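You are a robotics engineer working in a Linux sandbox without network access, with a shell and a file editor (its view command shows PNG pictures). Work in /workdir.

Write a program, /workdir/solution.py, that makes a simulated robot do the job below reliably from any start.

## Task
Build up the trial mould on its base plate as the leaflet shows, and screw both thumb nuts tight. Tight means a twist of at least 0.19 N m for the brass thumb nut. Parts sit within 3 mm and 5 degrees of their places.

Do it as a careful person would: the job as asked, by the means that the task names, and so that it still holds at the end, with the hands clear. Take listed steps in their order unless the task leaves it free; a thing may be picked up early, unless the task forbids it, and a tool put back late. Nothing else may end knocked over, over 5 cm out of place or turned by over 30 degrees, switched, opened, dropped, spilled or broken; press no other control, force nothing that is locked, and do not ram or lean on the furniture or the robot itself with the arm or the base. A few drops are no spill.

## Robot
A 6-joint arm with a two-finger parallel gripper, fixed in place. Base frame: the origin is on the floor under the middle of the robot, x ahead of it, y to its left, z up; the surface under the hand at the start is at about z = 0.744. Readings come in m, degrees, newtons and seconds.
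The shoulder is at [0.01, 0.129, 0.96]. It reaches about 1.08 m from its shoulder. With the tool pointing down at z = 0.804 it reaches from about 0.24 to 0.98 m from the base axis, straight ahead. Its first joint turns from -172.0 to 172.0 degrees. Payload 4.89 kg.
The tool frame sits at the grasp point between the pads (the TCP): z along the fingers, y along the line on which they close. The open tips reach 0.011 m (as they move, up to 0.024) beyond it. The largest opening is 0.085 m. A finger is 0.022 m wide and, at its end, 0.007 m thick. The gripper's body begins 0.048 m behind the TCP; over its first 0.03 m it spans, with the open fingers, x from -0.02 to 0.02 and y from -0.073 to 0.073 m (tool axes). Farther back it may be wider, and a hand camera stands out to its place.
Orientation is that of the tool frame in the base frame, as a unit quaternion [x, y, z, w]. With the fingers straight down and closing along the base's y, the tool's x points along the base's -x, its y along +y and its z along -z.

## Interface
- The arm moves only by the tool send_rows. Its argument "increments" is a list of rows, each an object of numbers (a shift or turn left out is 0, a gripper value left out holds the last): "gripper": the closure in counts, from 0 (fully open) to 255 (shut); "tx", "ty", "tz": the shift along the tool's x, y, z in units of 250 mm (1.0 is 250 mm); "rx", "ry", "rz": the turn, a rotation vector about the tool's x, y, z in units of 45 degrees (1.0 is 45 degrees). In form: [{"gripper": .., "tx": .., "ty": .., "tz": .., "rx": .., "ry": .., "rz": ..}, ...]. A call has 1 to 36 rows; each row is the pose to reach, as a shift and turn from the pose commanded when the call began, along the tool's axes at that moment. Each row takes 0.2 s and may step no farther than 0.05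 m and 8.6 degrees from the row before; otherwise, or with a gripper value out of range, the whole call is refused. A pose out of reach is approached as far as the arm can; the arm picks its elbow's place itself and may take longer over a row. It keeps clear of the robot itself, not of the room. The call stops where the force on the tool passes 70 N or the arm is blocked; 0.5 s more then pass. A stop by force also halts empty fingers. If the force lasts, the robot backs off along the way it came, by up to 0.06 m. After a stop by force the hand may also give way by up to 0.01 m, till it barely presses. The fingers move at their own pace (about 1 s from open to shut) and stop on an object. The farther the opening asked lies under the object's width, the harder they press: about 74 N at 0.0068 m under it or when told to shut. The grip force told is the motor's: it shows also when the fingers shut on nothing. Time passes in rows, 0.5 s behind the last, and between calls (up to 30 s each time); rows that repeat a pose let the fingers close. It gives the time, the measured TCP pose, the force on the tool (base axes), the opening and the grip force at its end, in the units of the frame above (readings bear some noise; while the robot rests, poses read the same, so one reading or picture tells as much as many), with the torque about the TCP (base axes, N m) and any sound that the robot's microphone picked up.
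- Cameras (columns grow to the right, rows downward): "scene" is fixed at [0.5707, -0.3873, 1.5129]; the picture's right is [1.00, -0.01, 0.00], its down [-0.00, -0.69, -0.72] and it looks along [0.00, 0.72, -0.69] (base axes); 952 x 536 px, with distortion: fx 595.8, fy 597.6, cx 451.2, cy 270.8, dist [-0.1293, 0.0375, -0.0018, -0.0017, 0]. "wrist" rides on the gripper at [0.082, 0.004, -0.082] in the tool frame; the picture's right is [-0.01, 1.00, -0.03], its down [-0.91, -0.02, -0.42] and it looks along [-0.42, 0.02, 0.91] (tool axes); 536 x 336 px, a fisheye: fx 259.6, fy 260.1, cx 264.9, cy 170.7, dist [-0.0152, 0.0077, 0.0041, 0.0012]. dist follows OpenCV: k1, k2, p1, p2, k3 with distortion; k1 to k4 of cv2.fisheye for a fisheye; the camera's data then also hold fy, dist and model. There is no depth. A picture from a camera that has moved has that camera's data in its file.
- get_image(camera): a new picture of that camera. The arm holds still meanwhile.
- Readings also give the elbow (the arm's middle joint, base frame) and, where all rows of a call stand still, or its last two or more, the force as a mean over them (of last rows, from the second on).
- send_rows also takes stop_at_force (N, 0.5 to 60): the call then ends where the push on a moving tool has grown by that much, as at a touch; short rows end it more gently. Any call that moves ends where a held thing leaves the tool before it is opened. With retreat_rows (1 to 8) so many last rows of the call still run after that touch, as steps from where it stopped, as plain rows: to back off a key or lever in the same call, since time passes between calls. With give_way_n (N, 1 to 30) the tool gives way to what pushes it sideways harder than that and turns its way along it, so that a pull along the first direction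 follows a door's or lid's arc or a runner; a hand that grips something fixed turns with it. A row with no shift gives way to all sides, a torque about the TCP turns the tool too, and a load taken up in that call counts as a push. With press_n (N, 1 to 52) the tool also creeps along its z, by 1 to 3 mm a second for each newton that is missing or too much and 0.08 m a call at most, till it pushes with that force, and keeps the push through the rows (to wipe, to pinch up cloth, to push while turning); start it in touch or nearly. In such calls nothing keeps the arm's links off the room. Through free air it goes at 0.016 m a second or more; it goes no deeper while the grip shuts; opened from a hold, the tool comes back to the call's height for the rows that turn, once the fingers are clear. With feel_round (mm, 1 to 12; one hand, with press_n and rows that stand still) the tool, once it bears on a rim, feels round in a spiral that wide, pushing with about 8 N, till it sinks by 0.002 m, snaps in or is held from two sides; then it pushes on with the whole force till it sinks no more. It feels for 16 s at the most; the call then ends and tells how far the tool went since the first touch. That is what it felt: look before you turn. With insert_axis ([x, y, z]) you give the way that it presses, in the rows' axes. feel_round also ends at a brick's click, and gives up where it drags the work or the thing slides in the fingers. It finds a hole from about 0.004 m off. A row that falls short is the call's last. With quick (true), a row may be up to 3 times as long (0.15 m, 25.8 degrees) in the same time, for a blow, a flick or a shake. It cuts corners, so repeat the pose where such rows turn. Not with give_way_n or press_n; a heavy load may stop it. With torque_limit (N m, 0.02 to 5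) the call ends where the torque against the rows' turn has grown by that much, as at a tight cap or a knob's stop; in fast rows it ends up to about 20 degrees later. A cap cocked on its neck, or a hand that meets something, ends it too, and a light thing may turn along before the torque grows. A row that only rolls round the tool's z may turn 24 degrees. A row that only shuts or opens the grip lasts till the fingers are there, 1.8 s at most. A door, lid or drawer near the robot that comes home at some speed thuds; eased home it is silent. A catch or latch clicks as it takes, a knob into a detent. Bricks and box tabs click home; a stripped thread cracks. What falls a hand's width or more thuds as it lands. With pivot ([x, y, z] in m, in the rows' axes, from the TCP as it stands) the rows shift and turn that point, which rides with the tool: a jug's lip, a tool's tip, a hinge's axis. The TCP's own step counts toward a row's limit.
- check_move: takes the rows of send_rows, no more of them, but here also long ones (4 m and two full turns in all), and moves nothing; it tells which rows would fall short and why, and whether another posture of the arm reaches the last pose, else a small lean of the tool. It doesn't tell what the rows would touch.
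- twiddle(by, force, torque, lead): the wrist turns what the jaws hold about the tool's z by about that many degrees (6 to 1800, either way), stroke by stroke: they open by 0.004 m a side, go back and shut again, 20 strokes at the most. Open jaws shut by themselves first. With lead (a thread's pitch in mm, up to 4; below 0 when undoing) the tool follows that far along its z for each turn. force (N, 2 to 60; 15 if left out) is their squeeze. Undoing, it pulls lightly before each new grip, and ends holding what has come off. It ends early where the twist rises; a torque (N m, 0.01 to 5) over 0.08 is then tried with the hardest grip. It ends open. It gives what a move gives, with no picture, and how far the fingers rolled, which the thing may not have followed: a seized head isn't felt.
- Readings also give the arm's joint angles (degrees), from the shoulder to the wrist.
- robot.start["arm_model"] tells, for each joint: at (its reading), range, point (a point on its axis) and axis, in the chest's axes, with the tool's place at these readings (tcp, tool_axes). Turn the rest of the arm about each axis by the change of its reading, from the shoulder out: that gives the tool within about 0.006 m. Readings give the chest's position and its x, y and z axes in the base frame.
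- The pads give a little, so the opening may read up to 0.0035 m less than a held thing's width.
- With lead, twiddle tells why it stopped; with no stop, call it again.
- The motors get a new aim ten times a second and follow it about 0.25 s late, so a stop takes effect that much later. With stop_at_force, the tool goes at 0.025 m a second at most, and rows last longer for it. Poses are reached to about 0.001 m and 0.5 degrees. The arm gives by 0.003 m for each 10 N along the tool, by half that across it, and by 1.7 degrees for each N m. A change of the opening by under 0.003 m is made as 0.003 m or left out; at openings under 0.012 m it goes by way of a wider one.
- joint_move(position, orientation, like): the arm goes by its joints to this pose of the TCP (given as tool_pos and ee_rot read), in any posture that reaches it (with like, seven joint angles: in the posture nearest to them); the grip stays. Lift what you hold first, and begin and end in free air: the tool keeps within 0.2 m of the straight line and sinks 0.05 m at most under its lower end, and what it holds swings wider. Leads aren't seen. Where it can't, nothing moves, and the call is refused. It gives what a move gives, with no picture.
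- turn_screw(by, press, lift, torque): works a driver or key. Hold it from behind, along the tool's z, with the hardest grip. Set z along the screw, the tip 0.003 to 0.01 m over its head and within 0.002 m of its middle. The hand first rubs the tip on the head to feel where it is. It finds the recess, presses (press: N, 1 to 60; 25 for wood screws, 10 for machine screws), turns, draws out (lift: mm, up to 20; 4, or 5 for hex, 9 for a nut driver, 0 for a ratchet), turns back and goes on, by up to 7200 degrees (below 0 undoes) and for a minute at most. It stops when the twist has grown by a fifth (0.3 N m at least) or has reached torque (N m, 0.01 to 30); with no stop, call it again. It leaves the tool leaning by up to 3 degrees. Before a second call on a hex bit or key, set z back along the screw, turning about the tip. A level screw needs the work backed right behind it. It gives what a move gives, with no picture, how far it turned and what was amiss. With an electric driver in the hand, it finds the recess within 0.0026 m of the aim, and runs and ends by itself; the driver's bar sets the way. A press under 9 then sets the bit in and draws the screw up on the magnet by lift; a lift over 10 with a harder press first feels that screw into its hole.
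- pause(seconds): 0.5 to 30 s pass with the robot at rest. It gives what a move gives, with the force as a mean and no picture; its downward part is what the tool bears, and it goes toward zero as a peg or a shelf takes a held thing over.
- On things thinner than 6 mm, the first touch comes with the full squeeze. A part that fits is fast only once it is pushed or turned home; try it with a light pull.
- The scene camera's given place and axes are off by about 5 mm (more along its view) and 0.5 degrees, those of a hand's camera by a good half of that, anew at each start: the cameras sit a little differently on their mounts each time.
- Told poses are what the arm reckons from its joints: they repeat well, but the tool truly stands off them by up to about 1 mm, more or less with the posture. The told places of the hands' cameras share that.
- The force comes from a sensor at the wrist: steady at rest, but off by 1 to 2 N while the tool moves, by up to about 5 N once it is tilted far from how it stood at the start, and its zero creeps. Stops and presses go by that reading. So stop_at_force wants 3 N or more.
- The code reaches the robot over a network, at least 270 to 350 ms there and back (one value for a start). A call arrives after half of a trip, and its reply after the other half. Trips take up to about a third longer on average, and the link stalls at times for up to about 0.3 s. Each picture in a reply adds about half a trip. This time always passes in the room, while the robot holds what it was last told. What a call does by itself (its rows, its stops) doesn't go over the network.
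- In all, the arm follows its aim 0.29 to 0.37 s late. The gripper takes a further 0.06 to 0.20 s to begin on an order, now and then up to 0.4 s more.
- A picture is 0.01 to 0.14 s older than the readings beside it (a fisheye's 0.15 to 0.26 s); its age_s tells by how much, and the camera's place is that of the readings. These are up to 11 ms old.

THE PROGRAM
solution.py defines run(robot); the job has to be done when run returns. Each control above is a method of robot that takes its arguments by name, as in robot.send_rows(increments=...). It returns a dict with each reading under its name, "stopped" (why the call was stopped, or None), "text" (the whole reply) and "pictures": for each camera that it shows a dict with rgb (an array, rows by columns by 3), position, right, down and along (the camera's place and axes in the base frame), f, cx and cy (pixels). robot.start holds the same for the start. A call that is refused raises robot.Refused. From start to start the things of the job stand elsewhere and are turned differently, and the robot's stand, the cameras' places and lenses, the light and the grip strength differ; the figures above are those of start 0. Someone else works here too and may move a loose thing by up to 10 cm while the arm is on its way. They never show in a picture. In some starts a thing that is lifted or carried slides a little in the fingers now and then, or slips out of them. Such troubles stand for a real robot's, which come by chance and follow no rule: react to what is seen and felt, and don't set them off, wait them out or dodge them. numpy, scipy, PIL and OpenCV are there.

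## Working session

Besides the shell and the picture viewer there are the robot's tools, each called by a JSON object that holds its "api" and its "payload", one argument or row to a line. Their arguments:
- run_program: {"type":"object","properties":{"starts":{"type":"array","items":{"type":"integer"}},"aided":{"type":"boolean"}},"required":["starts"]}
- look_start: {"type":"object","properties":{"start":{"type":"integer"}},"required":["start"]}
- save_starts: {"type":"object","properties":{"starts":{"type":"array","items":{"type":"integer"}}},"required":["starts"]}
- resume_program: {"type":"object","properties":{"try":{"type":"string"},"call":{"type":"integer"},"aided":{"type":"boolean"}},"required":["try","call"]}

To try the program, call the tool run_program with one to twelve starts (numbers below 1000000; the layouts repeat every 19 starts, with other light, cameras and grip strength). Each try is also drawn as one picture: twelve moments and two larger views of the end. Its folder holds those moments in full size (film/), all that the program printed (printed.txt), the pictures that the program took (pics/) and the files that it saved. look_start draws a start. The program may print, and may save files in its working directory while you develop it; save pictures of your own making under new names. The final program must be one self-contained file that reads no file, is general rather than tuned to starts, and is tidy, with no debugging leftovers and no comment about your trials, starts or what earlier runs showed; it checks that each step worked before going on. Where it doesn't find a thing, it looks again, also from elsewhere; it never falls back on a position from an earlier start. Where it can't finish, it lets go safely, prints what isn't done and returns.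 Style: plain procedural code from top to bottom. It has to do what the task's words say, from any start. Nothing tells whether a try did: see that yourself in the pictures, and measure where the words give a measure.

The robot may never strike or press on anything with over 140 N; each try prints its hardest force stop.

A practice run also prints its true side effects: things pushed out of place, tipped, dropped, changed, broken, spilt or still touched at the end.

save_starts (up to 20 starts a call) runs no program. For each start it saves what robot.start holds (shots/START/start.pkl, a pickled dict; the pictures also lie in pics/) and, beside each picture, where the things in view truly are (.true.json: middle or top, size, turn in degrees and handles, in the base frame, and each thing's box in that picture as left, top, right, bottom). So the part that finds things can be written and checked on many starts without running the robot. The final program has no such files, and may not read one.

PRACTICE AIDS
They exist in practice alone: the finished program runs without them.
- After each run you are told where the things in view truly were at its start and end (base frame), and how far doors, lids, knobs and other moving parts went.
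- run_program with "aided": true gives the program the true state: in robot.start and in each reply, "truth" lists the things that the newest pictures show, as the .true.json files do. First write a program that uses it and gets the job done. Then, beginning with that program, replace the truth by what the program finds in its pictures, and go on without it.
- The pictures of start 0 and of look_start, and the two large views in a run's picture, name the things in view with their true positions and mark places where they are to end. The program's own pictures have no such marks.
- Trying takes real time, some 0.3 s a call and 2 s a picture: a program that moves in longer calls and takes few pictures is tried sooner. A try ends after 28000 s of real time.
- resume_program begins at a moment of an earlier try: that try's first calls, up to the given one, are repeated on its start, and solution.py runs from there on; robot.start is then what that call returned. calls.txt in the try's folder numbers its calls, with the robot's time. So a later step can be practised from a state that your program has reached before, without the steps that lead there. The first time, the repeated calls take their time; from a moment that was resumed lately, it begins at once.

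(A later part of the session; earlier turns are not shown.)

```bash
cd /workdir && cat src/a_head.py src/b_vision.py
```

```text
"""Builds up the trial mould on its base plate and tightens both thumb nuts.

Lengths are in mm and angles in degrees. A pose is a 4 x 4 matrix in the robot's base frame. A part's
frame lies in the middle of its underside; the base plate's frame lies in the middle of its top.
"""
import cv2
import numpy as np
from numpy.linalg import inv, norm
from scipy import ndimage
from scipy.spatial.transform import Rotation

# The kit at its nominal size; the size of the kit at hand is measured on its base plate.
POSTS = [(-52, 0), (52, 0)]
STUDS = [(-80, 16), (80, -16)]
DOWELS = [(-80, -16), (80, 16)]
PIN_SEATS = [(-23, 12), (23, 12), (-23, -12), (23, -12)]
BOLTS = [(-105, -30), (-105, 30), (105, -30), (105, 30)]
RACK_SEATS = [(-86.5, 0), (-52.5, 0), (-18.5, 0), (15.5, 0)]
RACK_SPARES = [(53.3, 0), (87.1, 0)]
BASE_HEIGHT, POST_TOP, STUD_TOP, PIN_TOP, RACK_FLOOR = 15.0, 65.5, 97.0, 90.0, 11.0

# boxes: x, y, half x, half y, low, high; cones: x, y, lower radius, upper radius, low, high; holes: x, y, z, radius
SHAPES = {
    "base": {"boxes": [(0, 0, 114.2, 41.3, -BASE_HEIGHT, 0)],
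             "cones": [(x, y, 3.85, 3.85, 0, POST_TOP) for x, y in POSTS]
             + [(x, y, 3.85, 3.85, 0, STUD_TOP) for x, y in STUDS]
             + [(x, y, 3.8, 2.7, 0, 12) for x, y in DOWELS]
             + [(x, y, 4.6, 4.6, 0, 3.5) for x, y in BOLTS]},
    "rack": {"boxes": [(0, 0, 114.8, 22, 0, 19.3)],
             "holes": [(x, y, 19.3, 6.9) for x, y in RACK_SEATS] + [(x, y, 19.3, 5.2) for x, y in RACK_SPARES]},
    "stop collar": {"cones": [(0, 0, 9.75, 9.75, 0, 10)], "holes": [(0, 0, 10, 4.05)]},
    "ejector plate": {"boxes": [(0, 0, 63, 25, 0, 12)],
                      "holes": [(x, y, 12, 4.2) for x, y in POSTS] + [(x, y, 12, 6.9) for x, y in PIN_SEATS]},
    "ejector pin": {"cones": [(0, 0, 6.5, 6.5, 0, 4.5), (0, 0, 3.95, 3.95, 4.5, 69), (0, 0, 3.95, 2.9, 69, 73)]},
    "retainer plate": {"boxes": [(0, 0, 63, 25, 0, 10)], "holes": [(x, y, 10, 4.2) for x, y in POSTS + PIN_SEATS]},
    "return spring": {"cones": [(0, 0, 8.8, 8.8, 0, 26)], "holes": [(0, 0, 26, 4.45)]},
    "riser block": {"boxes": [(0, 0, 11.9, 28.9, 0, 59)], "holes": [(0, -16, 59, 4.3), (0, 16, 59, 4.3)]},
    "core plate": {"boxes": [(0, 0, 92, 29, 0, 20)],
                   "holes": [(x, y, 20, 4.3) for x, y in POSTS] + [(x, y, 20, 4.0) for x, y in STUDS]
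                   + [(x, y, 20, 4.85) for x, y in DOWELS]},
    "core insert": {"boxes": [(0, 0, 16.9, 22, 0, 20.7)], "holes": [(0, -12, 20.7, 4.4), (0, 12, 20.7, 4.4)]},
    "thumb nut": {"cones": [(0, 0, 12.4, 12.4, 7, 15.5)], "holes": [(0, 0, 15.5, 4.05)]},
    "leader pin": {"cones": [(0, 0, 4.6, 4.9, 0, 12), (0, 0, 7.45, 7.45, 12, 15), (0, 0, 5.95, 5.95, 15, 40.5),
                             (0, 0, 5.95, 4.1, 40.5, 47.8)]},
}
COLOURS = {"base": "grey", "rack": "white", "stop collar": "warm", "ejector plate": "dark", "retainer plate": "red",
           "return spring": "blue", "riser block": "grey", "core plate": "white", "core insert": "warm",
           "thumb nut": "warm", "leader pin": "black"}
# The leaflet's steps: the part, its places, the height of its seat, and the height at which it meets its guides.
STEPS = [("stop collar", POSTS, 0, POST_TOP),
         ("ejector plate", [(0, 0)], 10, POST_TOP),
         ("ejector pin", PIN_SEATS, 17, 22),
         ("retainer plate", [(0, 0)], 22, PIN_TOP),
         ("return spring", POSTS, 32, POST_TOP),
         ("riser block", [(-80, 0), (80, 0)], 0, STUD_TOP),
         ("core plate", [(0, 0)], 59, STUD_TOP),
         ("core insert", [(-23, 0), (23, 0)], 69, PIN_TOP),
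         ("thumb nut", STUDS, 79, STUD_TOP),
         ("leader pin", DOWELS, 67, 79)]
# A part's width between the pads, and the height of the finger tips over its underside.
GRIPS = {"stop collar": (19.5, 1.8), "ejector plate": (50, 2.5), "ejector pin": (7.9, 55), "retainer plate": (50, 2.2),
         "return spring": (17.6, 10), "riser block": (57.8, 45), "core plate": (58, 4), "core insert": (44, 12),
         "thumb nut": (24.8, 5), "leader pin": (11.9, 24)}
HAND = {"boxes": [(0, 0, 20, 40, -78, -50), (0, 0, 32, 40, -110, -78), (81.5, 0, 16.5, 15, -118, -85),
                  (-45, 0, 13, 20, -125, -88)]}

BENCH_ABOUT = 744.0
WORK_MIDDLE, WORK_HALF = (500.0, 100.0), 650.0  # a square round what the arm can reach
CLUTTER_HEIGHT = 265.0
SAFE_HEIGHT = 310.0  # of the TCP over the bench, above all that stands there
MAP_PITCH = 5.0
REACH_SPARE = 6.0
ROLL_LIMIT = 171.0
OPEN = 85.0
REGRIP_COST = 40.0  # of a grasp after which the part has to be set down and taken anew
DOWN = np.diag([-1.0, 1.0, -1.0])
FISHEYE_HALF_ANGLE = 0.99  # radians
EDGE_CONTRAST = 7.0
SEEN = 0.35  # the share of a part's outline that a picture has to show
SEATED = 2.5
NUT_TWIST = 0.3  # N m, with a margin over the 0.19 that counts as tight

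STATE = {}


# ---------------------------------------------------------------- geometry

def rot(axis, degrees):
    return Rotation.from_euler(axis, degrees, degrees=True).as_matrix()


def rotvec(vector):
    return cv2.Rodrigues(np.asarray(vector, float))[0]


def frame(position, axes=np.eye(3)):
    pose = np.eye(4)
    pose[:3, :3], pose[:3, 3] = axes, position
    return pose


def apply(pose, points):
    return np.asarray(points, float) @ pose[:3, :3].T + pose[:3, 3]


def yaw_of(pose):
    return np.degrees(np.arctan2(pose[1, 0], pose[0, 0]))


def wrap(degrees, period=360.0):
    return (degrees + period / 2) % period - period / 2


# ---------------------------------------------------------------- cameras

def make_view(picture, opening=None):
    """A picture with its camera's data; opening is that of the fingers, for the wrist camera."""
    u, _, vt = np.linalg.svd(np.column_stack([picture["right"], picture["down"], picture["along"]]))
    return {"rgb": np.ascontiguousarray(picture["rgb"], np.uint8),
            "told": frame(1000 * np.asarray(picture["position"], float), u @ vt),
            "f": np.array([picture["f"], picture.get("fy", picture["f"])]),
            "c": np.array([picture["cx"], picture["cy"]]),
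            "dist": np.append(picture.get("dist", []), np.zeros(5)),
            "fisheye": picture.get("model") == "fisheye",
            "opening": opening}


def camera_pose(view):
    return view["told"] if view["opening"] is None else view["told"] @ STATE["camera_fix"]


def tool_pose(view):
    return view["told"] @ inv(STATE["mount"])


def to_pixels(view, points):
    """Pixels of points that are given in the camera's frame."""
    k = view["dist"]
    if view["fisheye"]:
        r = np.hypot(points[..., 0], points[..., 1]) + 1e-9
        t = np.arctan2(r, points[..., 2])
        t2 = t * t
        bent = t * (1 + t2 * (k[0] + t2 * (k[1] + t2 * (k[2] + t2 * k[3]))))
        flat = points[..., :2] * (np.where(t < FISHEYE_HALF_ANGLE, bent, t + 2) / r)[..., None]
    else:
        depth = np.maximum(points[..., 2], 1.0)
        x, y = points[..., 0] / depth, points[..., 1] / depth
        r2 = np.minimum(x * x + y * y, 1.5)
        a = 1 + r2 * (k[0] + r2 * (k[1] + r2 * k[4]))
        flat = np.stack([x * a + 2 * k[2] * x * y + k[3] * (r2 + 2 * x * x),
                         y * a + 2 * k[3] * x * y + k[2] * (r2 + 2 * y * y)], -1)
    return flat * view["f"] + view["c"]


def project(view, points):
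    return to_pixels(view, apply(inv(camera_pose(view)), points))


def in_picture(view, pixels, margin=3):
    rows, cols = view["rgb"].shape[:2]
    return ((pixels[..., 0] > margin) & (pixels[..., 0] < cols - 1 - margin)
            & (pixels[..., 1] > margin) & (pixels[..., 1] < rows - 1 - margin))


def sample(image, pixels):
    grid = np.clip(pixels, -10, 5000).astype(np.float32)
    if grid.ndim == 2:
        return cv2.remap(image, grid[None], None, cv2.INTER_LINEAR)[0]
    return cv2.remap(image, grid, None, cv2.INTER_LINEAR)


# ---------------------------------------------------------------- shapes and their outlines

def tip_reach(opening):
    """How far the finger tips stand beyond the TCP."""
    return float(np.interp(opening, [6, 18, 35, 52, 69, 85], [24.0, 23.9, 23.0, 20.4, 16.4, 10.8]))


def finger_shape(opening, grow):
    tip, half, boxes = tip_reach(opening), opening / 2, []
    for side in (-1, 1):
        for half_x, inner, outer, near, far in ((11, half, half + 8, tip - 40, tip),
                                                (8, half, half + 15, tip - 50, tip - 5),
                                                (20, half + 1, half + 38, -75, tip - 38)):
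            boxes.append((0, side * (inner + outer) / 2, half_x + grow, (outer - inner) / 2 + grow, near, far + grow))
    return {"boxes": boxes}


def hidden_by(shape, points, eye):
    """Which points the shape hides from the eye, all in the shape's frame."""
    way = eye - points
    way = np.where(np.abs(way) < 1e-6, 1e-6, way)
    least = 0.6 / norm(way, axis=-1)
    hidden = np.zeros(points.shape[:-1], bool)
    for x, y, half_x, half_y, low, high in shape.get("boxes", []):
        a = ([x - half_x, y - half_y, low] - points) / way
        b = ([x + half_x, y + half_y, high] - points) / way
        hidden |= np.maximum(a, b).min(-1) - np.maximum(np.minimum(a, b).max(-1), 0) > least
    flat = (way[..., :2] ** 2).sum(-1)
    for x, y, r_low, r_high, low, high in shape.get("cones", []):
        off = points[..., :2] - [x, y]
        mid = -(off * way[..., :2]).sum(-1) / flat
        half = np.sqrt(np.maximum(mid ** 2 - ((off ** 2).sum(-1) - (min(r_low, r_high) - 0.05) ** 2) / flat, 0))
        a, b = (low - points[..., 2]) / way[..., 2], (high - points[..., 2]) / way[..., 2]
        enter = np.maximum(np.maximum(mid - half, np.minimum(a, b)), 0)
        hidden |= np.minimum(mid + half, np.maximum(a, b)) - enter > least
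    return hidden


def line_edge(a, b, weight):
    a, b = np.asarray(a, float), np.asarray(b, float)
    count = int(np.clip(norm(b - a) / 2.5, 2, 24))
    along = (np.arange(count) + 1.0) / (count + 1)
    return a + along[:, None] * (b - a), np.tile((b - a) / norm(b - a), (count, 1)), np.full(count, float(weight))


def circle_edge(x, y, z, radius, weight):
    count = 16 if radius < 7.5 else 32
    angle = (np.arange(count) + 0.5) * 2 * np.pi / count
    c, s, zero = np.cos(angle), np.sin(angle), np.zeros(count)
    return np.column_stack([x + radius * c, y + radius * s, z + zero]), np.column_stack([-s, c, zero]), weight + zero


def box_edges(box, eye):
    """The edges of the faces in view. A face seen at a grazing angle blurs its edges, which then count little."""
    x, y, half_x, half_y, low, high = box
    centre, half = np.array([x, y, (low + high) / 2]), np.array([half_x, half_y, (high - low) / 2])
    edges = []
    for i, j, k in ((0, 1, 2), (1, 2, 0), (2, 0, 1)):
        for sj in (-1, 1):
            for sk in (-1, 1):
                middle, along = centre.copy(), np.eye(3)[i] * half[i]
                middle[[j, k]] += sj * half[j], sk * half[k]
                way = (eye - middle) / norm(eye - middle) ** 2
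                spans = (2 * half[k] * sj * way[j], 2 * half[j] * sk * way[k])
                if max(spans) > 0:
                    grazing = any(0 < span < 0.011 for span in spans)
                    edges.append(line_edge(middle - along, middle + along, 0.15 if grazing else 0.7))
    return edges


def cone_edges(cone, eye):
    x, y, r_low, r_high, low, high = cone
    edges = [circle_edge(x, y, high, r_high, 1.0), circle_edge(x, y, low, r_low, 0.5)]
    toward, distance = np.arctan2(eye[1] - y, eye[0] - x), np.hypot(eye[1] - y, eye[0] - x)
    ratio = (r_low + (r_high - r_low) * (eye[2] - low) / (high - low)) / max(distance, 1e-6)
    if abs(ratio) < 1:
        for angle in (toward - np.arccos(ratio), toward + np.arccos(ratio)):
            c, s = np.cos(angle), np.sin(angle)
            edges.append(line_edge([x + r_low * c, y + r_low * s, low], [x + r_high * c, y + r_high * s, high], 1.0))
    return edges


def outline(shape, eye):
    """Points, tangents and weights of the shape's edges that the eye sees, in the shape's frame."""
    edges = []
    for box in shape.get("boxes", []):
        edges += box_edges(box, eye)
    for cone in shape.get("cones", []):
        edges += cone_edges(cone, eye)
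    for x, y, z, radius in shape.get("holes", []):
        edges.append(circle_edge(x, y, z, radius, 1.5))
    points, tangents, weights = (np.concatenate(column) for column in zip(*edges))
    seen = ~hidden_by(shape, points, eye)
    return points[seen], tangents[seen], weights[seen]


def visible_outline(view, shape, pose, others=()):
    """The outline less what the fingers and the other (shape, pose) pairs hide; also its pixels and their normals."""
    eye = camera_pose(view)[:3, 3]
    points, tangents, weights = outline(shape, apply(inv(pose), eye))
    world = apply(pose, points)
    pixels = project(view, world)
    step = project(view, apply(pose, points + 0.1 * tangents)) - pixels
    seen = in_picture(view, pixels) & (norm(step, axis=1) > 0.01) & (norm(step, axis=1) < 5)
    covers = list(others)
    if view["opening"] is not None:
        covers.append((finger_shape(view["opening"], 1.0), tool_pose(view)))
    for cover, where in covers:
        seen &= ~hidden_by(cover, apply(inv(where), world), apply(inv(where), eye))
    normals = step[seen][:, ::-1] * [1, -1] / norm(step[seen], axis=1)[:, None]
    return points[seen], weights[seen], pixels[seen], normals


# ---------------------------------------------------------------- fitting shapes to pictures

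def smooth_image(view):
    if "smooth" not in view:
        view["smooth"] = cv2.GaussianBlur(255 * (view["rgb"].astype(np.float32) / 255) ** 0.8, (0, 0), 0.6)
    return view["smooth"]


def nearest_edges(view, pixels, normals, reach):
    """For each pixel the offset along its normal to the likeliest edge, and that edge's strength from 0 to 1."""
    steps = np.arange(-reach - 1.0, reach + 1.01, 0.5)
    line = pixels[:, None] + steps[None, :, None] * normals[:, None]
    beside = 0.7 * (normals[:, ::-1] * [1, -1])[:, None]
    profile = sum(sample(smooth_image(view), line + k * beside) for k in (-1, 0, 1)) / 3
    slope = norm(profile[:, 2:] - profile[:, :-2], axis=2)
    before, middle, after, at = slope[:, :-2], slope[:, 1:-1], slope[:, 2:], steps[2:-2]
    strength = middle ** 2 / (middle ** 2 + EDGE_CONTRAST ** 2)
    merit = (middle >= before) & (middle > after)
    merit = merit * strength * middle ** 0.5 * np.exp(-0.8 * (at / reach) ** 2)
    pick = np.arange(len(pixels)), merit.argmax(1)
    bend = np.minimum(before[pick] - 2 * middle[pick] + after[pick], -1e-6)
    offsets = at[pick[1]] + 0.5 * np.clip(0.5 * (before[pick] - after[pick]) / bend, -0.5, 0.5)
    return offsets, strength[pick] * (merit[pick] > 0)


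def match_edges(view, shape, pose, reach, others=()):
    points, weights, pixels, normals = visible_outline(view, shape, pose, others)
    if len(points) < 4:
        return None
    offsets, strength = nearest_edges(view, pixels, normals, reach)
    return {"view": view, "points": points, "normals": normals, "found": pixels + offsets[:, None] * normals,
            "offsets": offsets, "weights": weights, "strength": strength}


def edge_errors(match, to_camera, scale=1.0):
    pixels = to_pixels(match["view"], apply(to_camera, match["points"] * scale))
    return np.clip(((pixels - match["found"]) * match["normals"]).sum(1), -30, 30)


def solve(errors, weights, values, spread, tolerance):
    """Robust Gauss-Newton steps. spread is how far each value may be expected from zero; 0 holds it there."""
    free = np.flatnonzero(spread)
    now = errors(values)
    slopes = np.column_stack([(errors(values + 1e-4 * spread[i] * np.eye(len(values))[i]) - now) * 1e4 for i in free])
    slopes[np.abs(slopes).max(1) > 1e4] = 0
    change = np.zeros(len(free))
    for widen in (3, 2, 1.4, 1, 1):
        trust = weights / (1 + ((now + slopes @ change) / (widen * tolerance)) ** 2) ** 2
        normal = slopes.T @ (slopes * trust[:, None]) + np.eye(len(free))
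        change = -np.linalg.solve(normal, slopes.T @ (trust * now) + values[free] / spread[free])
    values = values.copy()
    values[free] += change * spread[free]
    return values


def agreement(matches):
    """The share of the outline that lies on edges in the pictures."""
    if not matches:
        return 0.0
    hit = sum((m["weights"] * m["strength"] * np.exp(-0.5 * (m["offsets"] / 0.8) ** 2)).sum() for m in matches)
    return float(hit / (sum(m["weights"].sum() for m in matches) + 2))


def fit_pose(views, shape, guess, spread, reaches=(5, 3, 2, 2), others=(), axes=np.eye(3)):
    """Moves the shape onto its edges in the views. spread: shifts (mm) and turns (degrees) allowed along axes."""
    spread = np.concatenate([spread[:3], np.radians(spread[3:])])
    values = np.zeros(6)

    def moved(v):
        return frame(guess[:3, 3] + axes @ v[:3], rotvec(axes @ v[3:]) @ guess[:3, :3])

    def matched(reach):
        return [m for m in (match_edges(view, shape, moved(values), reach, others) for view in views) if m]

    for reach in reaches:
        matches = matched(reach)
        if not matches:
            return guess, 0.0
        backs = [inv(camera_pose(m["view"])) for m in matches]
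        values = solve(lambda v: np.concatenate([edge_errors(m, b @ moved(v)) for m, b in zip(matches, backs)]),
                       np.concatenate([m["weights"] * m["strength"] for m in matches]), values, spread, 0.4 * reach)
    return moved(values), agreement(matched(2))
```

```bash
cd /workdir && cat src/c_find.py src/d_motion.py src/e_survey.py
```

```text
# ---------------------------------------------------------------- finding things

def shape_of(kind, scale=None):
    scale = scale or STATE["scale"]
    return {name: scale * np.array(items, float) for name, items in SHAPES[kind].items()}


def height_of(kind):
    shape = shape_of(kind)
    return max(item[5] for name in ("boxes", "cones") for item in shape.get(name, []))


def rises(value, low, high):
    return np.clip((value - low) / (high - low), 0, 1)


def bench_colour(view):
    """The commonest blue or green in the picture, which is that of the bench's top."""
    if "bench" not in view:
        rgb = cv2.blur(view["rgb"], (3, 3))[::3, ::3].reshape(-1, 3).astype(np.float32) + 4
        cool = rgb[(rgb[:, 1:].max(1) > 1.3 * rgb[:, 0]) & (rgb[:, 2] > 1.04 * rgb[:, 0]) & (rgb.max(1) > 60)]
        view["bench"] = np.median(cool if len(cool) > 50 else rgb, axis=0)
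    return view["bench"]


def colour_map(view, colour):
    """How well each pixel has that colour, from 0 to 1."""
    if ("colour", colour) not in view:
        rgb, bench = cv2.GaussianBlur(view["rgb"].astype(np.float32), (0, 0), 0.7) + 4, bench_colour(view)
        r, g, b = rgb[..., 0], rgb[..., 1], rgb[..., 2]
        light = rgb.sum(2) / bench.sum()
        redder, bluer = np.log(r / g * bench[1] / bench[0]), np.log(b / g * bench[1] / bench[2])
        pale = rises(rgb.min(2) / rgb.max(2), 0.5, 0.65) * rises(redder, 0.1, 0.25)
        if colour == "bench":
            match = rises(np.hypot(0.6 * redder, bluer), 0.15, 0.08) * rises(light, 0.42, 0.55) * rises(light, 1.9, 1.6)
        elif colour == "grey":
            match = pale * rises(light, 0.4, 0.6)
        elif colour == "white":
            match = pale * rises(light, 1.0, 1.3)
        elif colour == "dark":
            match = pale * rises(light, 1.5, 1.1)
        elif colour == "black":
            match = rises(rgb.max(2) / bench.max(), 0.65, 0.4)
        elif colour == "red":
            match = rises(r / np.maximum(g, b), 1.4, 1.9)
        elif colour == "warm":
            match = rises(np.minimum(r, 1.3 * g) / b, 1.05, 1.35) * rises(r / g, 0.75, 0.9) * rises(light, 0.4, 0.6)
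        else:
            match = rises(bluer, 0.08, 0.2) * rises(b / r, 1.3, 1.6)
        view["colour", colour] = match.astype(np.float32)
    return view["colour", colour]


def plane_grid(centre, half, pitch, z):
    steps = np.arange(-round(half / pitch), round(half / pitch) + 1) * pitch
    x, y = np.meshgrid(centre[0] + steps, centre[1] + steps)
    return np.dstack([x, y, np.full_like(x, z)])


def clear_of_fingers(view):
    """1 where the picture shows the room, 0 where it shows the fingers or nothing."""
    if "clear" not in view:
        clear = np.zeros(view["rgb"].shape[:2], np.float32)
        clear[2:-2, 2:-2] = 1
        if view["opening"] is not None:
            clear *= 1 - silhouettes(view, [(finger_shape(view["opening"], 2.0), tool_pose(view))])
        view["clear"] = clear
    return view["clear"]


def plane_evidence(views, grid, pitch, colour):
    """Edge directions (as doubled angles) and colour on a level plane, as means over the views."""
    directions, tint, total = np.zeros(grid.shape[:2] + (2,), np.float32), 0.0, 0.0
    for view in views:
        pixels = project(view, grid)
        way = camera_pose(view)[:3, 3] - grid
        sharpness = view["f"][0] * way[..., 2] / (way ** 2).sum(2)
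        weight = cv2.erode(sample(clear_of_fingers(view), pixels), np.ones((3, 3)))
        weight = (weight * np.minimum(sharpness, 1.2) ** 2).astype(np.float32)
        flat = cv2.GaussianBlur(sample(smooth_image(view), pixels), (0, 0), 0.6)
        dx, dy = (cv2.Sobel(flat, cv2.CV_32F, *order, scale=0.125) for order in ((1, 0), (0, 1)))
        xx, yy, xy = (dx * dx).sum(2), (dy * dy).sum(2), (dx * dy).sum(2)
        level = 0.7 * (xx + yy) + 0.3 * cv2.dilate(xx + yy, np.ones((3, 3))) + (2.5 * pitch) ** 2
        directions += np.dstack([xx - yy, 2 * xy]) * (weight / level)[..., None]
        tint = tint + weight * sample(colour_map(view, colour), pixels)
        total = total + weight
    total = np.maximum(total, 0.05)
    return directions / total[..., None], tint / total


def top_template(shape, yaw, pitch):
    """The edge directions of a shape's top face, as a picture that weighs outline and holes alike."""
    if "boxes" in shape:
        half_x, half_y = shape["boxes"][0][2:4]
        u, v = np.arange(-half_x + 1, half_x), np.arange(-half_y + 1, half_y)
        rim = np.concatenate([u + 1j * half_y, u - 1j * half_y, half_x + 1j * v, -half_x + 1j * v])
        groups = [(rim, np.where(np.arange(len(rim)) < 2 * len(u), 1j, 1))]
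    else:
        ring = np.exp(2j * np.pi * np.arange(64) / 64)
        groups = [(shape["cones"][0][3] * ring, ring)]
    ring = np.exp(2j * np.pi * np.arange(24) / 24)
    spots = shape["holes"] if "holes" in shape else shape["cones"][-len(BOLTS):]
    groups.append((np.concatenate([s[0] + 1j * s[1] + s[3] * ring for s in spots]), np.tile(ring, len(spots))))
    turn = np.exp(1j * np.radians(yaw))
    half = int(np.abs(groups[0][0]).max() / pitch) + 3
    template = np.zeros((2 * half + 1, 2 * half + 1), complex)
    for points, normals in groups:
        cells = points * turn / pitch + half * (1 + 1j)
        np.add.at(template, (np.rint(cells.imag).astype(int), np.rint(cells.real).astype(int)),
                  (normals * turn) ** 2 * 0.5 / len(points))
    return np.dstack([template.real, template.imag]).astype(np.float32)


def ring_mean(image, inner, outer, pitch):
    radius = norm(plane_grid((0, 0), outer + pitch, pitch, 0), axis=2)
    kernel = ((radius >= inner) & (radius <= outer)).astype(np.float32)
    return cv2.filter2D(image.astype(np.float32), -1, kernel / kernel.sum())


def peaks(score, count, apart):
    tops = np.argwhere((score == ndimage.maximum_filter(score, apart)) & (score > 0.08))
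    return [tuple(top) for top in sorted(tops, key=lambda top: -score[tuple(top)])[:count]]


def flat_top_guesses(views, kind, centre, half, floor, count, scale=None):
    """(score, pose) for the likeliest places of a part with a flat top, by matching its top face."""
    shape = shape_of(kind, scale)
    body = (shape["boxes"] if "boxes" in shape else shape["cones"])[0]
    pitch = 1.6 if body[2] < 75 else 2.5 if half < WORK_HALF else 3.5
    grid = plane_grid(centre, half + max(body[2:4]), pitch, floor + body[5])
    directions, tint = plane_evidence(views, grid, pitch, COLOURS[kind])
    if "boxes" in shape:
        yaws = np.linspace(0, 180, int(np.clip(2.4 * max(body[2:4]) / pitch, 30, 90)), endpoint=False)
        tint = ring_mean(tint, 0, 0.8 * min(body[2:4]), pitch)
    else:
        yaws, tint = [0], ring_mean(tint, 0.55 * body[3], 0.9 * body[3], pitch)
    best, best_yaw = np.zeros(grid.shape[:2]), np.zeros(grid.shape[:2])
    for yaw in yaws:
        template = top_template(shape, yaw, pitch)
        score = np.pad(cv2.matchTemplate(directions, template, cv2.TM_CCORR), len(template) // 2)
        best_yaw[score > best] = yaw
        best = np.maximum(best, score)
    best *= rises(tint, 0.1, 0.6)
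    return [(best[top], frame([*grid[top][:2], floor], rot("z", best_yaw[top]))) for top in peaks(best, count, 9)]


def leader_pin_guesses(views, centre, half, floor, count):
    """(score, pose) for the likeliest places of a slim, black, upright pin."""
    pitch, layers = 1.6, []
    for z in STATE["scale"] * np.array([6, 15, 25, 35]):
        grid = plane_grid(centre, half, pitch, floor + z)
        black = plane_evidence(views, grid, pitch, "black")[1]
        layers.append(ring_mean(black, 0, 3.5, pitch) - ring_mean(black, 12, 17, pitch))
    score = (np.mean(layers, 0) + np.min(layers, 0)) / 2
    return [(score[top], frame([*grid[top][:2], floor])) for top in peaks(score, count, 13)]


def standing_spread(kind, height=0.0):
    return [4, 4, height, 0, 0, 3 if "boxes" in SHAPES[kind] else 0]


def find_standing(views, kind, centre, half, count=1):
    """(score, pose) for things of that kind that stand on the bench, the likeliest first."""
    if kind == "leader pin":
        guesses = leader_pin_guesses(views, centre, half, STATE["bench"], count + 4)
    else:
        guesses = flat_top_guesses(views, kind, centre, half, STATE["bench"], count + 4)
    found = []
    for score, guess in guesses:
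        pose, agreed = fit_pose(nearest_views(views, guess), shape_of(kind), guess, standing_spread(kind), (3, 2, 2))
        found.append((float(np.sqrt(score * agreed)), pose))
    return sorted(found, key=lambda item: -item[0])


def fit_base_roughly(views, centre, half, rises_by=(0,)):
    """(score, pose, scale) of the likeliest base plate, over the sizes and heights that it may have."""
    best = (0.0, None, 1.0)
    for scale in np.arange(0.88, 1.15, 0.04):
        for rise in rises_by:
            top = STATE["bench"] + rise + scale * BASE_HEIGHT
            for score, pose in flat_top_guesses(views, "base", centre, half, top, 1, scale):
                best = max(best, (score, pose, scale), key=lambda found: found[0])
    return best


# ---------------------------------------------------------------- the arm

def measure_arm(start):
    """Link lengths from the arm's model."""
    model = start["arm_model"]
    points, tcp = 1000 * np.array(model["point"]), 1000 * np.array(model["tcp"])
    side, along = np.array(model["axis"][1]), np.array(model["axis"][6])
    return {"shoulder": points[0] + 1000 * np.array(start["chest position"]),
            "upper": norm(np.cross(points[3] - points[1], side)), "fore": norm(np.cross(points[4] - points[3], side)),
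            "aside": (points[5] - points[0]) @ side, "wrist": norm(np.cross(points[6] - points[5], along)),
            "hand": (tcp - points[5]) @ along}


def arm_posture(pose):
    """Where the arm's joints stand for a tool pose; spare is the reach that is left, roll the last joint's angle."""
    arm = STATE["arm"]
    hand = pose[:3, 3] - arm["hand"] * pose[:3, 2]
    x, y, _ = hand - arm["shoulder"]
    heading = np.arctan2(y, x) - np.arcsin(min(1.0, arm["aside"] / np.hypot(x, y)))
    side = np.array([-np.sin(heading), np.cos(heading), 0])
    out = np.cross(pose[:3, 2], side)
    out /= norm(out)
    middle = hand - arm["wrist"] * out
    wrist = middle - arm["aside"] * side
    span = norm(wrist - arm["shoulder"])
    way = (wrist - arm["shoulder"]) / span
    ahead = min((span ** 2 + arm["upper"] ** 2 - arm["fore"] ** 2) / (2 * span), arm["upper"])
    return {"hand": hand, "middle": middle, "wrist": wrist, "side": side, "out": out, "heading": np.degrees(heading),
            "elbow": arm["shoulder"] + ahead * way + np.sqrt(arm["upper"] ** 2 - ahead ** 2) * np.cross(way, side),
            "spare": arm["upper"] + arm["fore"] - span,
            "roll": np.degrees(np.arctan2(pose[:3, 1] @ out, pose[:3, 1] @ side))}


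def reachable(pose, spare=REACH_SPARE):
    posture = arm_posture(pose)
    return posture["spare"] >= spare and abs(posture["roll"]) <= ROLL_LIMIT


def within_reach(pose):
    """The pose, drawn toward the robot as far as the arm needs it."""
    pose = pose.copy()
    for _ in range(20):
        missing = REACH_SPARE - arm_posture(pose)["spare"]
        if missing < 0.5:
            break
        way = (pose[:3, 3] - STATE["arm"]["shoulder"])[:2]
        pose[:2, 3] -= missing * way / norm(way)
    return pose


def heading_to(position):
    return arm_posture(frame([position[0], position[1], 0], DOWN))["heading"]


def pointing(yaw, pitch=0.0, lean=0.0):
    """Tool axes with the camera looking toward yaw. pitch turns its view downward; lean tips the closing line."""
    return rot("z", yaw) @ rot("x", lean) @ rot("y", pitch) @ DOWN


def angles_of(pose):
    """Yaw (counted on from the arm's heading, so that it never winds past the last joint's end), pitch and lean."""
    yaw, lean, pitch = Rotation.from_matrix(pose[:3, :3] @ DOWN).as_euler("ZXY", degrees=True)
    posture = arm_posture(pose)
    expected = posture["heading"] - posture["roll"]
    return np.array([expected + wrap(yaw - expected), pitch, lean])


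def shifted(pose, shift):
    return frame(pose[:3, 3] + shift, pose[:3, :3])


def at_height(pose, z):
    return shifted(pose, [0, 0, z - pose[2, 3]])


def poses_between(start, end, step=45.0):
    first, last = angles_of(start), angles_of(end)
    turn = abs(last[0] - first[0]) + norm(last[1:] - first[1:])
    count = int(max(1, np.ceil(norm(end[:3, 3] - start[:3, 3]) / step), np.ceil(turn / 8.0)))
    return [frame(start[:3, 3] + t * (end[:3, 3] - start[:3, 3]), pointing(*(first + t * (last - first))))
            for t in np.arange(1, count + 1) / count]


# ---------------------------------------------------------------- moving

def note(reply):
    STATE["reply"] = reply
    STATE["pose"] = frame(1000 * np.array(reply["tool_pos"]), Rotation.from_quat(reply["ee_rot"]).as_matrix())
    STATE["opening"] = 1000 * reply["width"]
    STATE["force"] = np.array(reply["ft_force"])
    heard(reply)  #D
    held = STATE["held"]
    if held and ("left the tool" in str(reply.get("stopped")) or STATE["opening"] < held["opening"] - 4):
        log('DROPPED', held['kind'], (STATE["pose"] @ held["pose"])[:3, 3] - [0, 0, STATE['bench']], STATE['opening'])  #D
        STATE["loose"].append({"kind": held["kind"], "pose": at_height(STATE["pose"] @ held["pose"], STATE["bench"]), "lost": True})
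        STATE["held"] = None
    return reply


def counts_for(opening):
    return float(np.interp(opening, [0, 8.5, 11.3, 18.2, 25.3, 35.0, 55.2, 75.2, 85], [255, 229, 220, 200, 180, 150, 90, 30, 0]))


def nearest_on(way):
    """The pose on a way that lies nearest to the tool."""
    fine = [way[0]] + [pose for a, b in zip(way, way[1:]) for pose in poses_between(a, b, 0.25)]
    return min(fine, key=lambda pose: norm(pose[:3, 3] - STATE["pose"][:3, 3]))


def send(poses, opening=None, **options):
    """Goes through the poses, a row for each. True if nothing stopped the arm and no row fell short."""
    for first in range(0, len(poses), 36):
        batch, rows, before = poses[first:first + 36], [], STATE["aim"]
        for pose in batch:
            step = inv(before) @ pose
            values = [*step[:3, 3] / 250, *Rotation.from_matrix(step[:3, :3]).as_rotvec(degrees=True) / 45]
            rows.append({name: float(value) for name, value in zip(("tx", "ty", "tz", "rx", "ry", "rz"), values)})
            if opening is not None:
                rows[-1]["gripper"] = counts_for(opening)
        reply = note(STATE["robot"].send_rows(increments=rows, **options))
        if reply["stopped"] or "out of reach" in reply["text"]:
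            if 'as much as was asked' not in str(reply['stopped']): log('   STOP', reply['stopped'])  #D
            STATE["aim"] = nearest_on([before] + batch) if "row's line" in reply["text"] else STATE["pose"]
            return False
        STATE["aim"] = STATE["pose"] if "press_n" in options or "give_way_n" in options else batch[-1]
    return True


def move(pose, opening=None, step=45.0, **options):
    return send(poses_between(STATE["aim"], pose, step), opening, **options)


def turn_between(start, end):
    return Rotation.from_matrix(end[:3, :3] @ start[:3, :3].T).as_rotvec(degrees=True)


def mend_aim():
    """A free arm comes to rest within half a step of its aim; what lies beyond that is an error in our record of it."""
    aim = STATE["aim"]
    shift, turn = STATE["pose"][:3, 3] - aim[:3, 3], turn_between(aim, STATE["pose"])
    shift, turn = shift - np.clip(shift, -0.55, 0.55), turn - np.clip(turn, -0.38, 0.38)
    if norm(shift[:2]) > 0.25 or norm(turn) > .1: log('   mend', shift, turn)  #D
    STATE["aim"] = frame(aim[:3, 3] + shift, rotvec(np.radians(turn)) @ aim[:3, :3])


def rest(seconds=0.5):
    note(STATE["robot"].pause(seconds=seconds))
    mend_aim()


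def set_opening(opening):
    send([STATE["aim"]], opening)


def look():
    """A picture of the wrist camera with the arm at rest."""
    rest()
    view = make_view(STATE["robot"].get_image(camera="wrist")["pictures"]["wrist"], STATE["opening"])
    STATE["mounts"].append(inv(STATE["pose"]) @ view["told"])
    mounts = np.array(STATE["mounts"])
    STATE["mount"] = frame(mounts[:, :3, 3].mean(0), Rotation.from_matrix(mounts[:, :3, :3]).mean().as_matrix())
    return view


def look_from_scene():
    return make_view(STATE["robot"].get_image(camera="scene")["pictures"]["scene"])


def begin(robot):
    STATE.clear()
    STATE.update(robot=robot, arm=measure_arm(robot.start), camera_fix=np.eye(4), mounts=[], bench=BENCH_ABOUT, scale=1.0,
                 loose=[], fitted=[], held=None)
    note(robot.start)
    STATE["aim"] = STATE["pose"]
    STATE["mount"] = inv(STATE["pose"]) @ make_view(robot.start["pictures"]["wrist"])["told"]


# ---------------------------------------------------------------- surveying the bench

def fly_high(position, axes):
    """Puts the camera over a place, on a way that stays above all that may stand on the bench."""
    height = STATE["bench"] + SAFE_HEIGHT
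    tcp = np.array([position[0], position[1], 0]) - axes @ STATE["mount"][:3, 3]
    if STATE["aim"][2, 3] < height - 5:
        move(within_reach(at_height(STATE["aim"], height)))
    goal = within_reach(at_height(frame(tcp, axes), height))
    send([within_reach(pose) for pose in poses_between(STATE["aim"], goal, 40.0)], OPEN)


def facing_robot(base):
    """The base plate is the same after half a turn; take the frame whose y points away from the robot."""
    away = base[:2, 1] @ (base[:2, 3] - STATE["arm"]["shoulder"][:2]) > 0
    return base if away else base @ frame([0, 0, 0], rot("z", 180))


def spot_base():
    """The base plate's rough pose, from the scene camera and, failing that, from the wrist at several places."""
    best = fit_base_roughly([make_view(STATE["robot"].start["pictures"]["scene"])], WORK_MIDDLE, WORK_HALF)
    for bearing in (0, 40, 80, -40, -80):
        if best[0] > 0.45:
            break
        place = STATE["arm"]["shoulder"] + rot("z", bearing) @ [450, 0, 0]
        fly_high(place, pointing(bearing))
        for view in (look(), look_from_scene()):
            best = max(best, fit_base_roughly([view], WORK_MIDDLE, WORK_HALF), key=lambda found: found[0])
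    return facing_robot(best[1]) if best[0] > 0.4 else None


def survey_views(base, shift=0.0):
    """Pictures of the bench from a row along its front and a row along its back."""
    views = []
    for y, places, turn, pitch in ((-240, (420, 180, -60, -300), 0, 10), (130, (-300, -60, 180, 420), 160, 25)):
        for x in places:
            place = apply(base, [x + shift, y + shift / 2, 0])
            fly_high(place, pointing(heading_to(place) + turn, pitch))
            views.append(look())
    return views


def viewing_pose(target, distance, axes):
    """The tool pose at which the camera looks straight at the target."""
    camera = STATE["mount"]
    return frame(target - axes @ (camera[:3, 3] + distance * camera[:3, 2]), axes)


def calibrate(views, reaches):
    """Fits the base plate's pose and size, and the wrist camera's seat on the hand, to the views."""
    base, scale, values = STATE["base"], STATE["scale"], np.zeros(13)
    values[6:9] = STATE["camera_fix"][:3, 3]
    values[9:12] = Rotation.from_matrix(STATE["camera_fix"][:3, :3]).as_rotvec()
    spread = np.array([10, 10, 15, 0.002, 0.002, 0.05, 2, 2, 4, 0.005, 0.005, 0.005, 0.05])

    def unpack(v):
        return frame(base[:3, 3] + v[:3], rotvec(v[3:6]) @ rot("z", yaw_of(base))), frame(v[6:9], rotvec(v[9:12]))

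    def errors(v):
        pose, fix = unpack(v)
        return np.concatenate([edge_errors(m, inv(m["view"]["told"] @ fix) @ pose, (scale + v[12]) / STATE["scale"])
                               for m in matches])

    for reach in reaches:
        matches = [m for m in (match_edges(view, shape_of("base"), STATE["base"], reach) for view in views) if m]
        if not matches:
            return 0.0
        values = solve(errors, np.concatenate([m["weights"] * m["strength"] for m in matches]), values, spread, 0.4 * reach)
        STATE["base"], STATE["camera_fix"] = unpack(values)
        STATE["scale"] = scale + values[12]
    STATE["bench"] = STATE["base"][2, 3] - STATE["scale"] * BASE_HEIGHT
    return agreement(matches)


def nearest_views(views, pose, count=4):
    return sorted(views, key=lambda view: norm(view["told"][:3, 3] - pose[:3, 3]) / view["f"][0])[:count]


def pins_in_rack(views, rack):
    """Settles which way round the rack stands, and gives (score, pose) for a pin in each of its seats."""
    views, shape = nearest_views(views, rack["pose"]), shape_of("rack")
    ways = [fit_pose(views, shape, rack["pose"] @ frame([0, 0, 0], rot("z", turn)), standing_spread("rack"), (3, 2, 2))
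            for turn in (0, 180)]
    rack["pose"] = max(ways, key=lambda way: way[1])[0]
    seats = [rack["pose"] @ frame(STATE["scale"] * np.array([x, y, RACK_FLOOR])) for x, y in RACK_SEATS]
    return [fit_pose(views, shape_of("ejector pin"), seat, [1, 1, 0, 0, 0, 0], (2, 2), [(shape, rack["pose"])])[::-1]
            for seat in seats]


def take_stock(views):
    """Lists the rack and the loose parts that the views show."""
    middle, STATE["loose"] = apply(STATE["base"], [60, 0, 0]), []
    for kind, count in [("rack", 1)] + [(kind, len(places)) for kind, places, _, _ in STEPS]:
        if kind == "ejector pin":
            found = [pin for rack in STATE["loose"] if rack["kind"] == "rack" for pin in pins_in_rack(views, rack)]
        else:
            found = find_standing(views, kind, middle, 480, count)
        STATE["loose"] += [{"kind": kind, "pose": pose} for score, pose in found[:count] if score > 0.42]


def close_views():
    """Pictures of the bare base plate from all round and from near by."""
    middle, hand, views = apply(STATE["base"], [0, 0, 25]), hand_balls(OPEN), []
    for turn, pitch, lean in ((160, 20, 0), (110, 0, 15), (55, 25, 0), (0, -20, 0), (0, 10, 20), (-55, 0, -20), (-130, 20, 0)):
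        pose = viewing_pose(middle, 240, pointing(heading_to(middle) + turn, pitch, lean))
        pose = within_reach(at_height(pose, max(pose[2, 3], STATE["bench"] + 165)))
        while min(gaps(pose, hand, known_things())) < 20:
            pose = within_reach(shifted(pose, [0, 0, 20]))
        travel(pose, OPEN)
        views.append(look())
    for turn in (0, 180):
        over = frame(middle + [0, 0, 125], pointing(yaw_of(STATE["base"]) + turn))
        for pose in (over, shifted(over, [0, 0, -105])):
            if gaps(pose, hand, [])[1] > 10:
                travel(pose, 40)
                views.append(look())
    return views


def survey():
    """Finds the base plate, the parts and what else stands about. False if there is no base plate."""
    base = spot_base()
    if base is None:
        return False
    views = survey_views(base)
    _, base, STATE["scale"] = fit_base_roughly(nearest_views(views, base), base[:2, 3], 40, (-15, -7.5, 0, 7.5, 15))
    if base is None:
        return False
    STATE["base"] = facing_robot(base)
    calibrate(views, (4, 3, 2, 2, 2))
    log('rough scale %.3f bench %.1f' % (STATE['scale'], STATE['bench']))  #D
    take_stock(views)
    map_clutter(views)
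    views += close_views()
    bench = STATE["bench"]
    agreed = calibrate(views, (6, 5, 4, 3, 2, 2, 2, 2, 2))
    for part in STATE["loose"]:
        part["pose"] = fit_pose(nearest_views(views, part["pose"]), shape_of(part["kind"]),
                                shifted(part["pose"], [0, 0, STATE["bench"] - bench]), standing_spread(part["kind"]))[0]
    if len(STATE["loose"]) <= sum(len(places) for _, places, _, _ in STEPS):
        take_stock(views)
    map_clutter(views)
    log('survey %.2f scale %.3f bench %.1f parts %d' % (agreed, STATE['scale'], STATE['bench'], len(STATE['loose'])))  #D
    return agreed > 0.45
```

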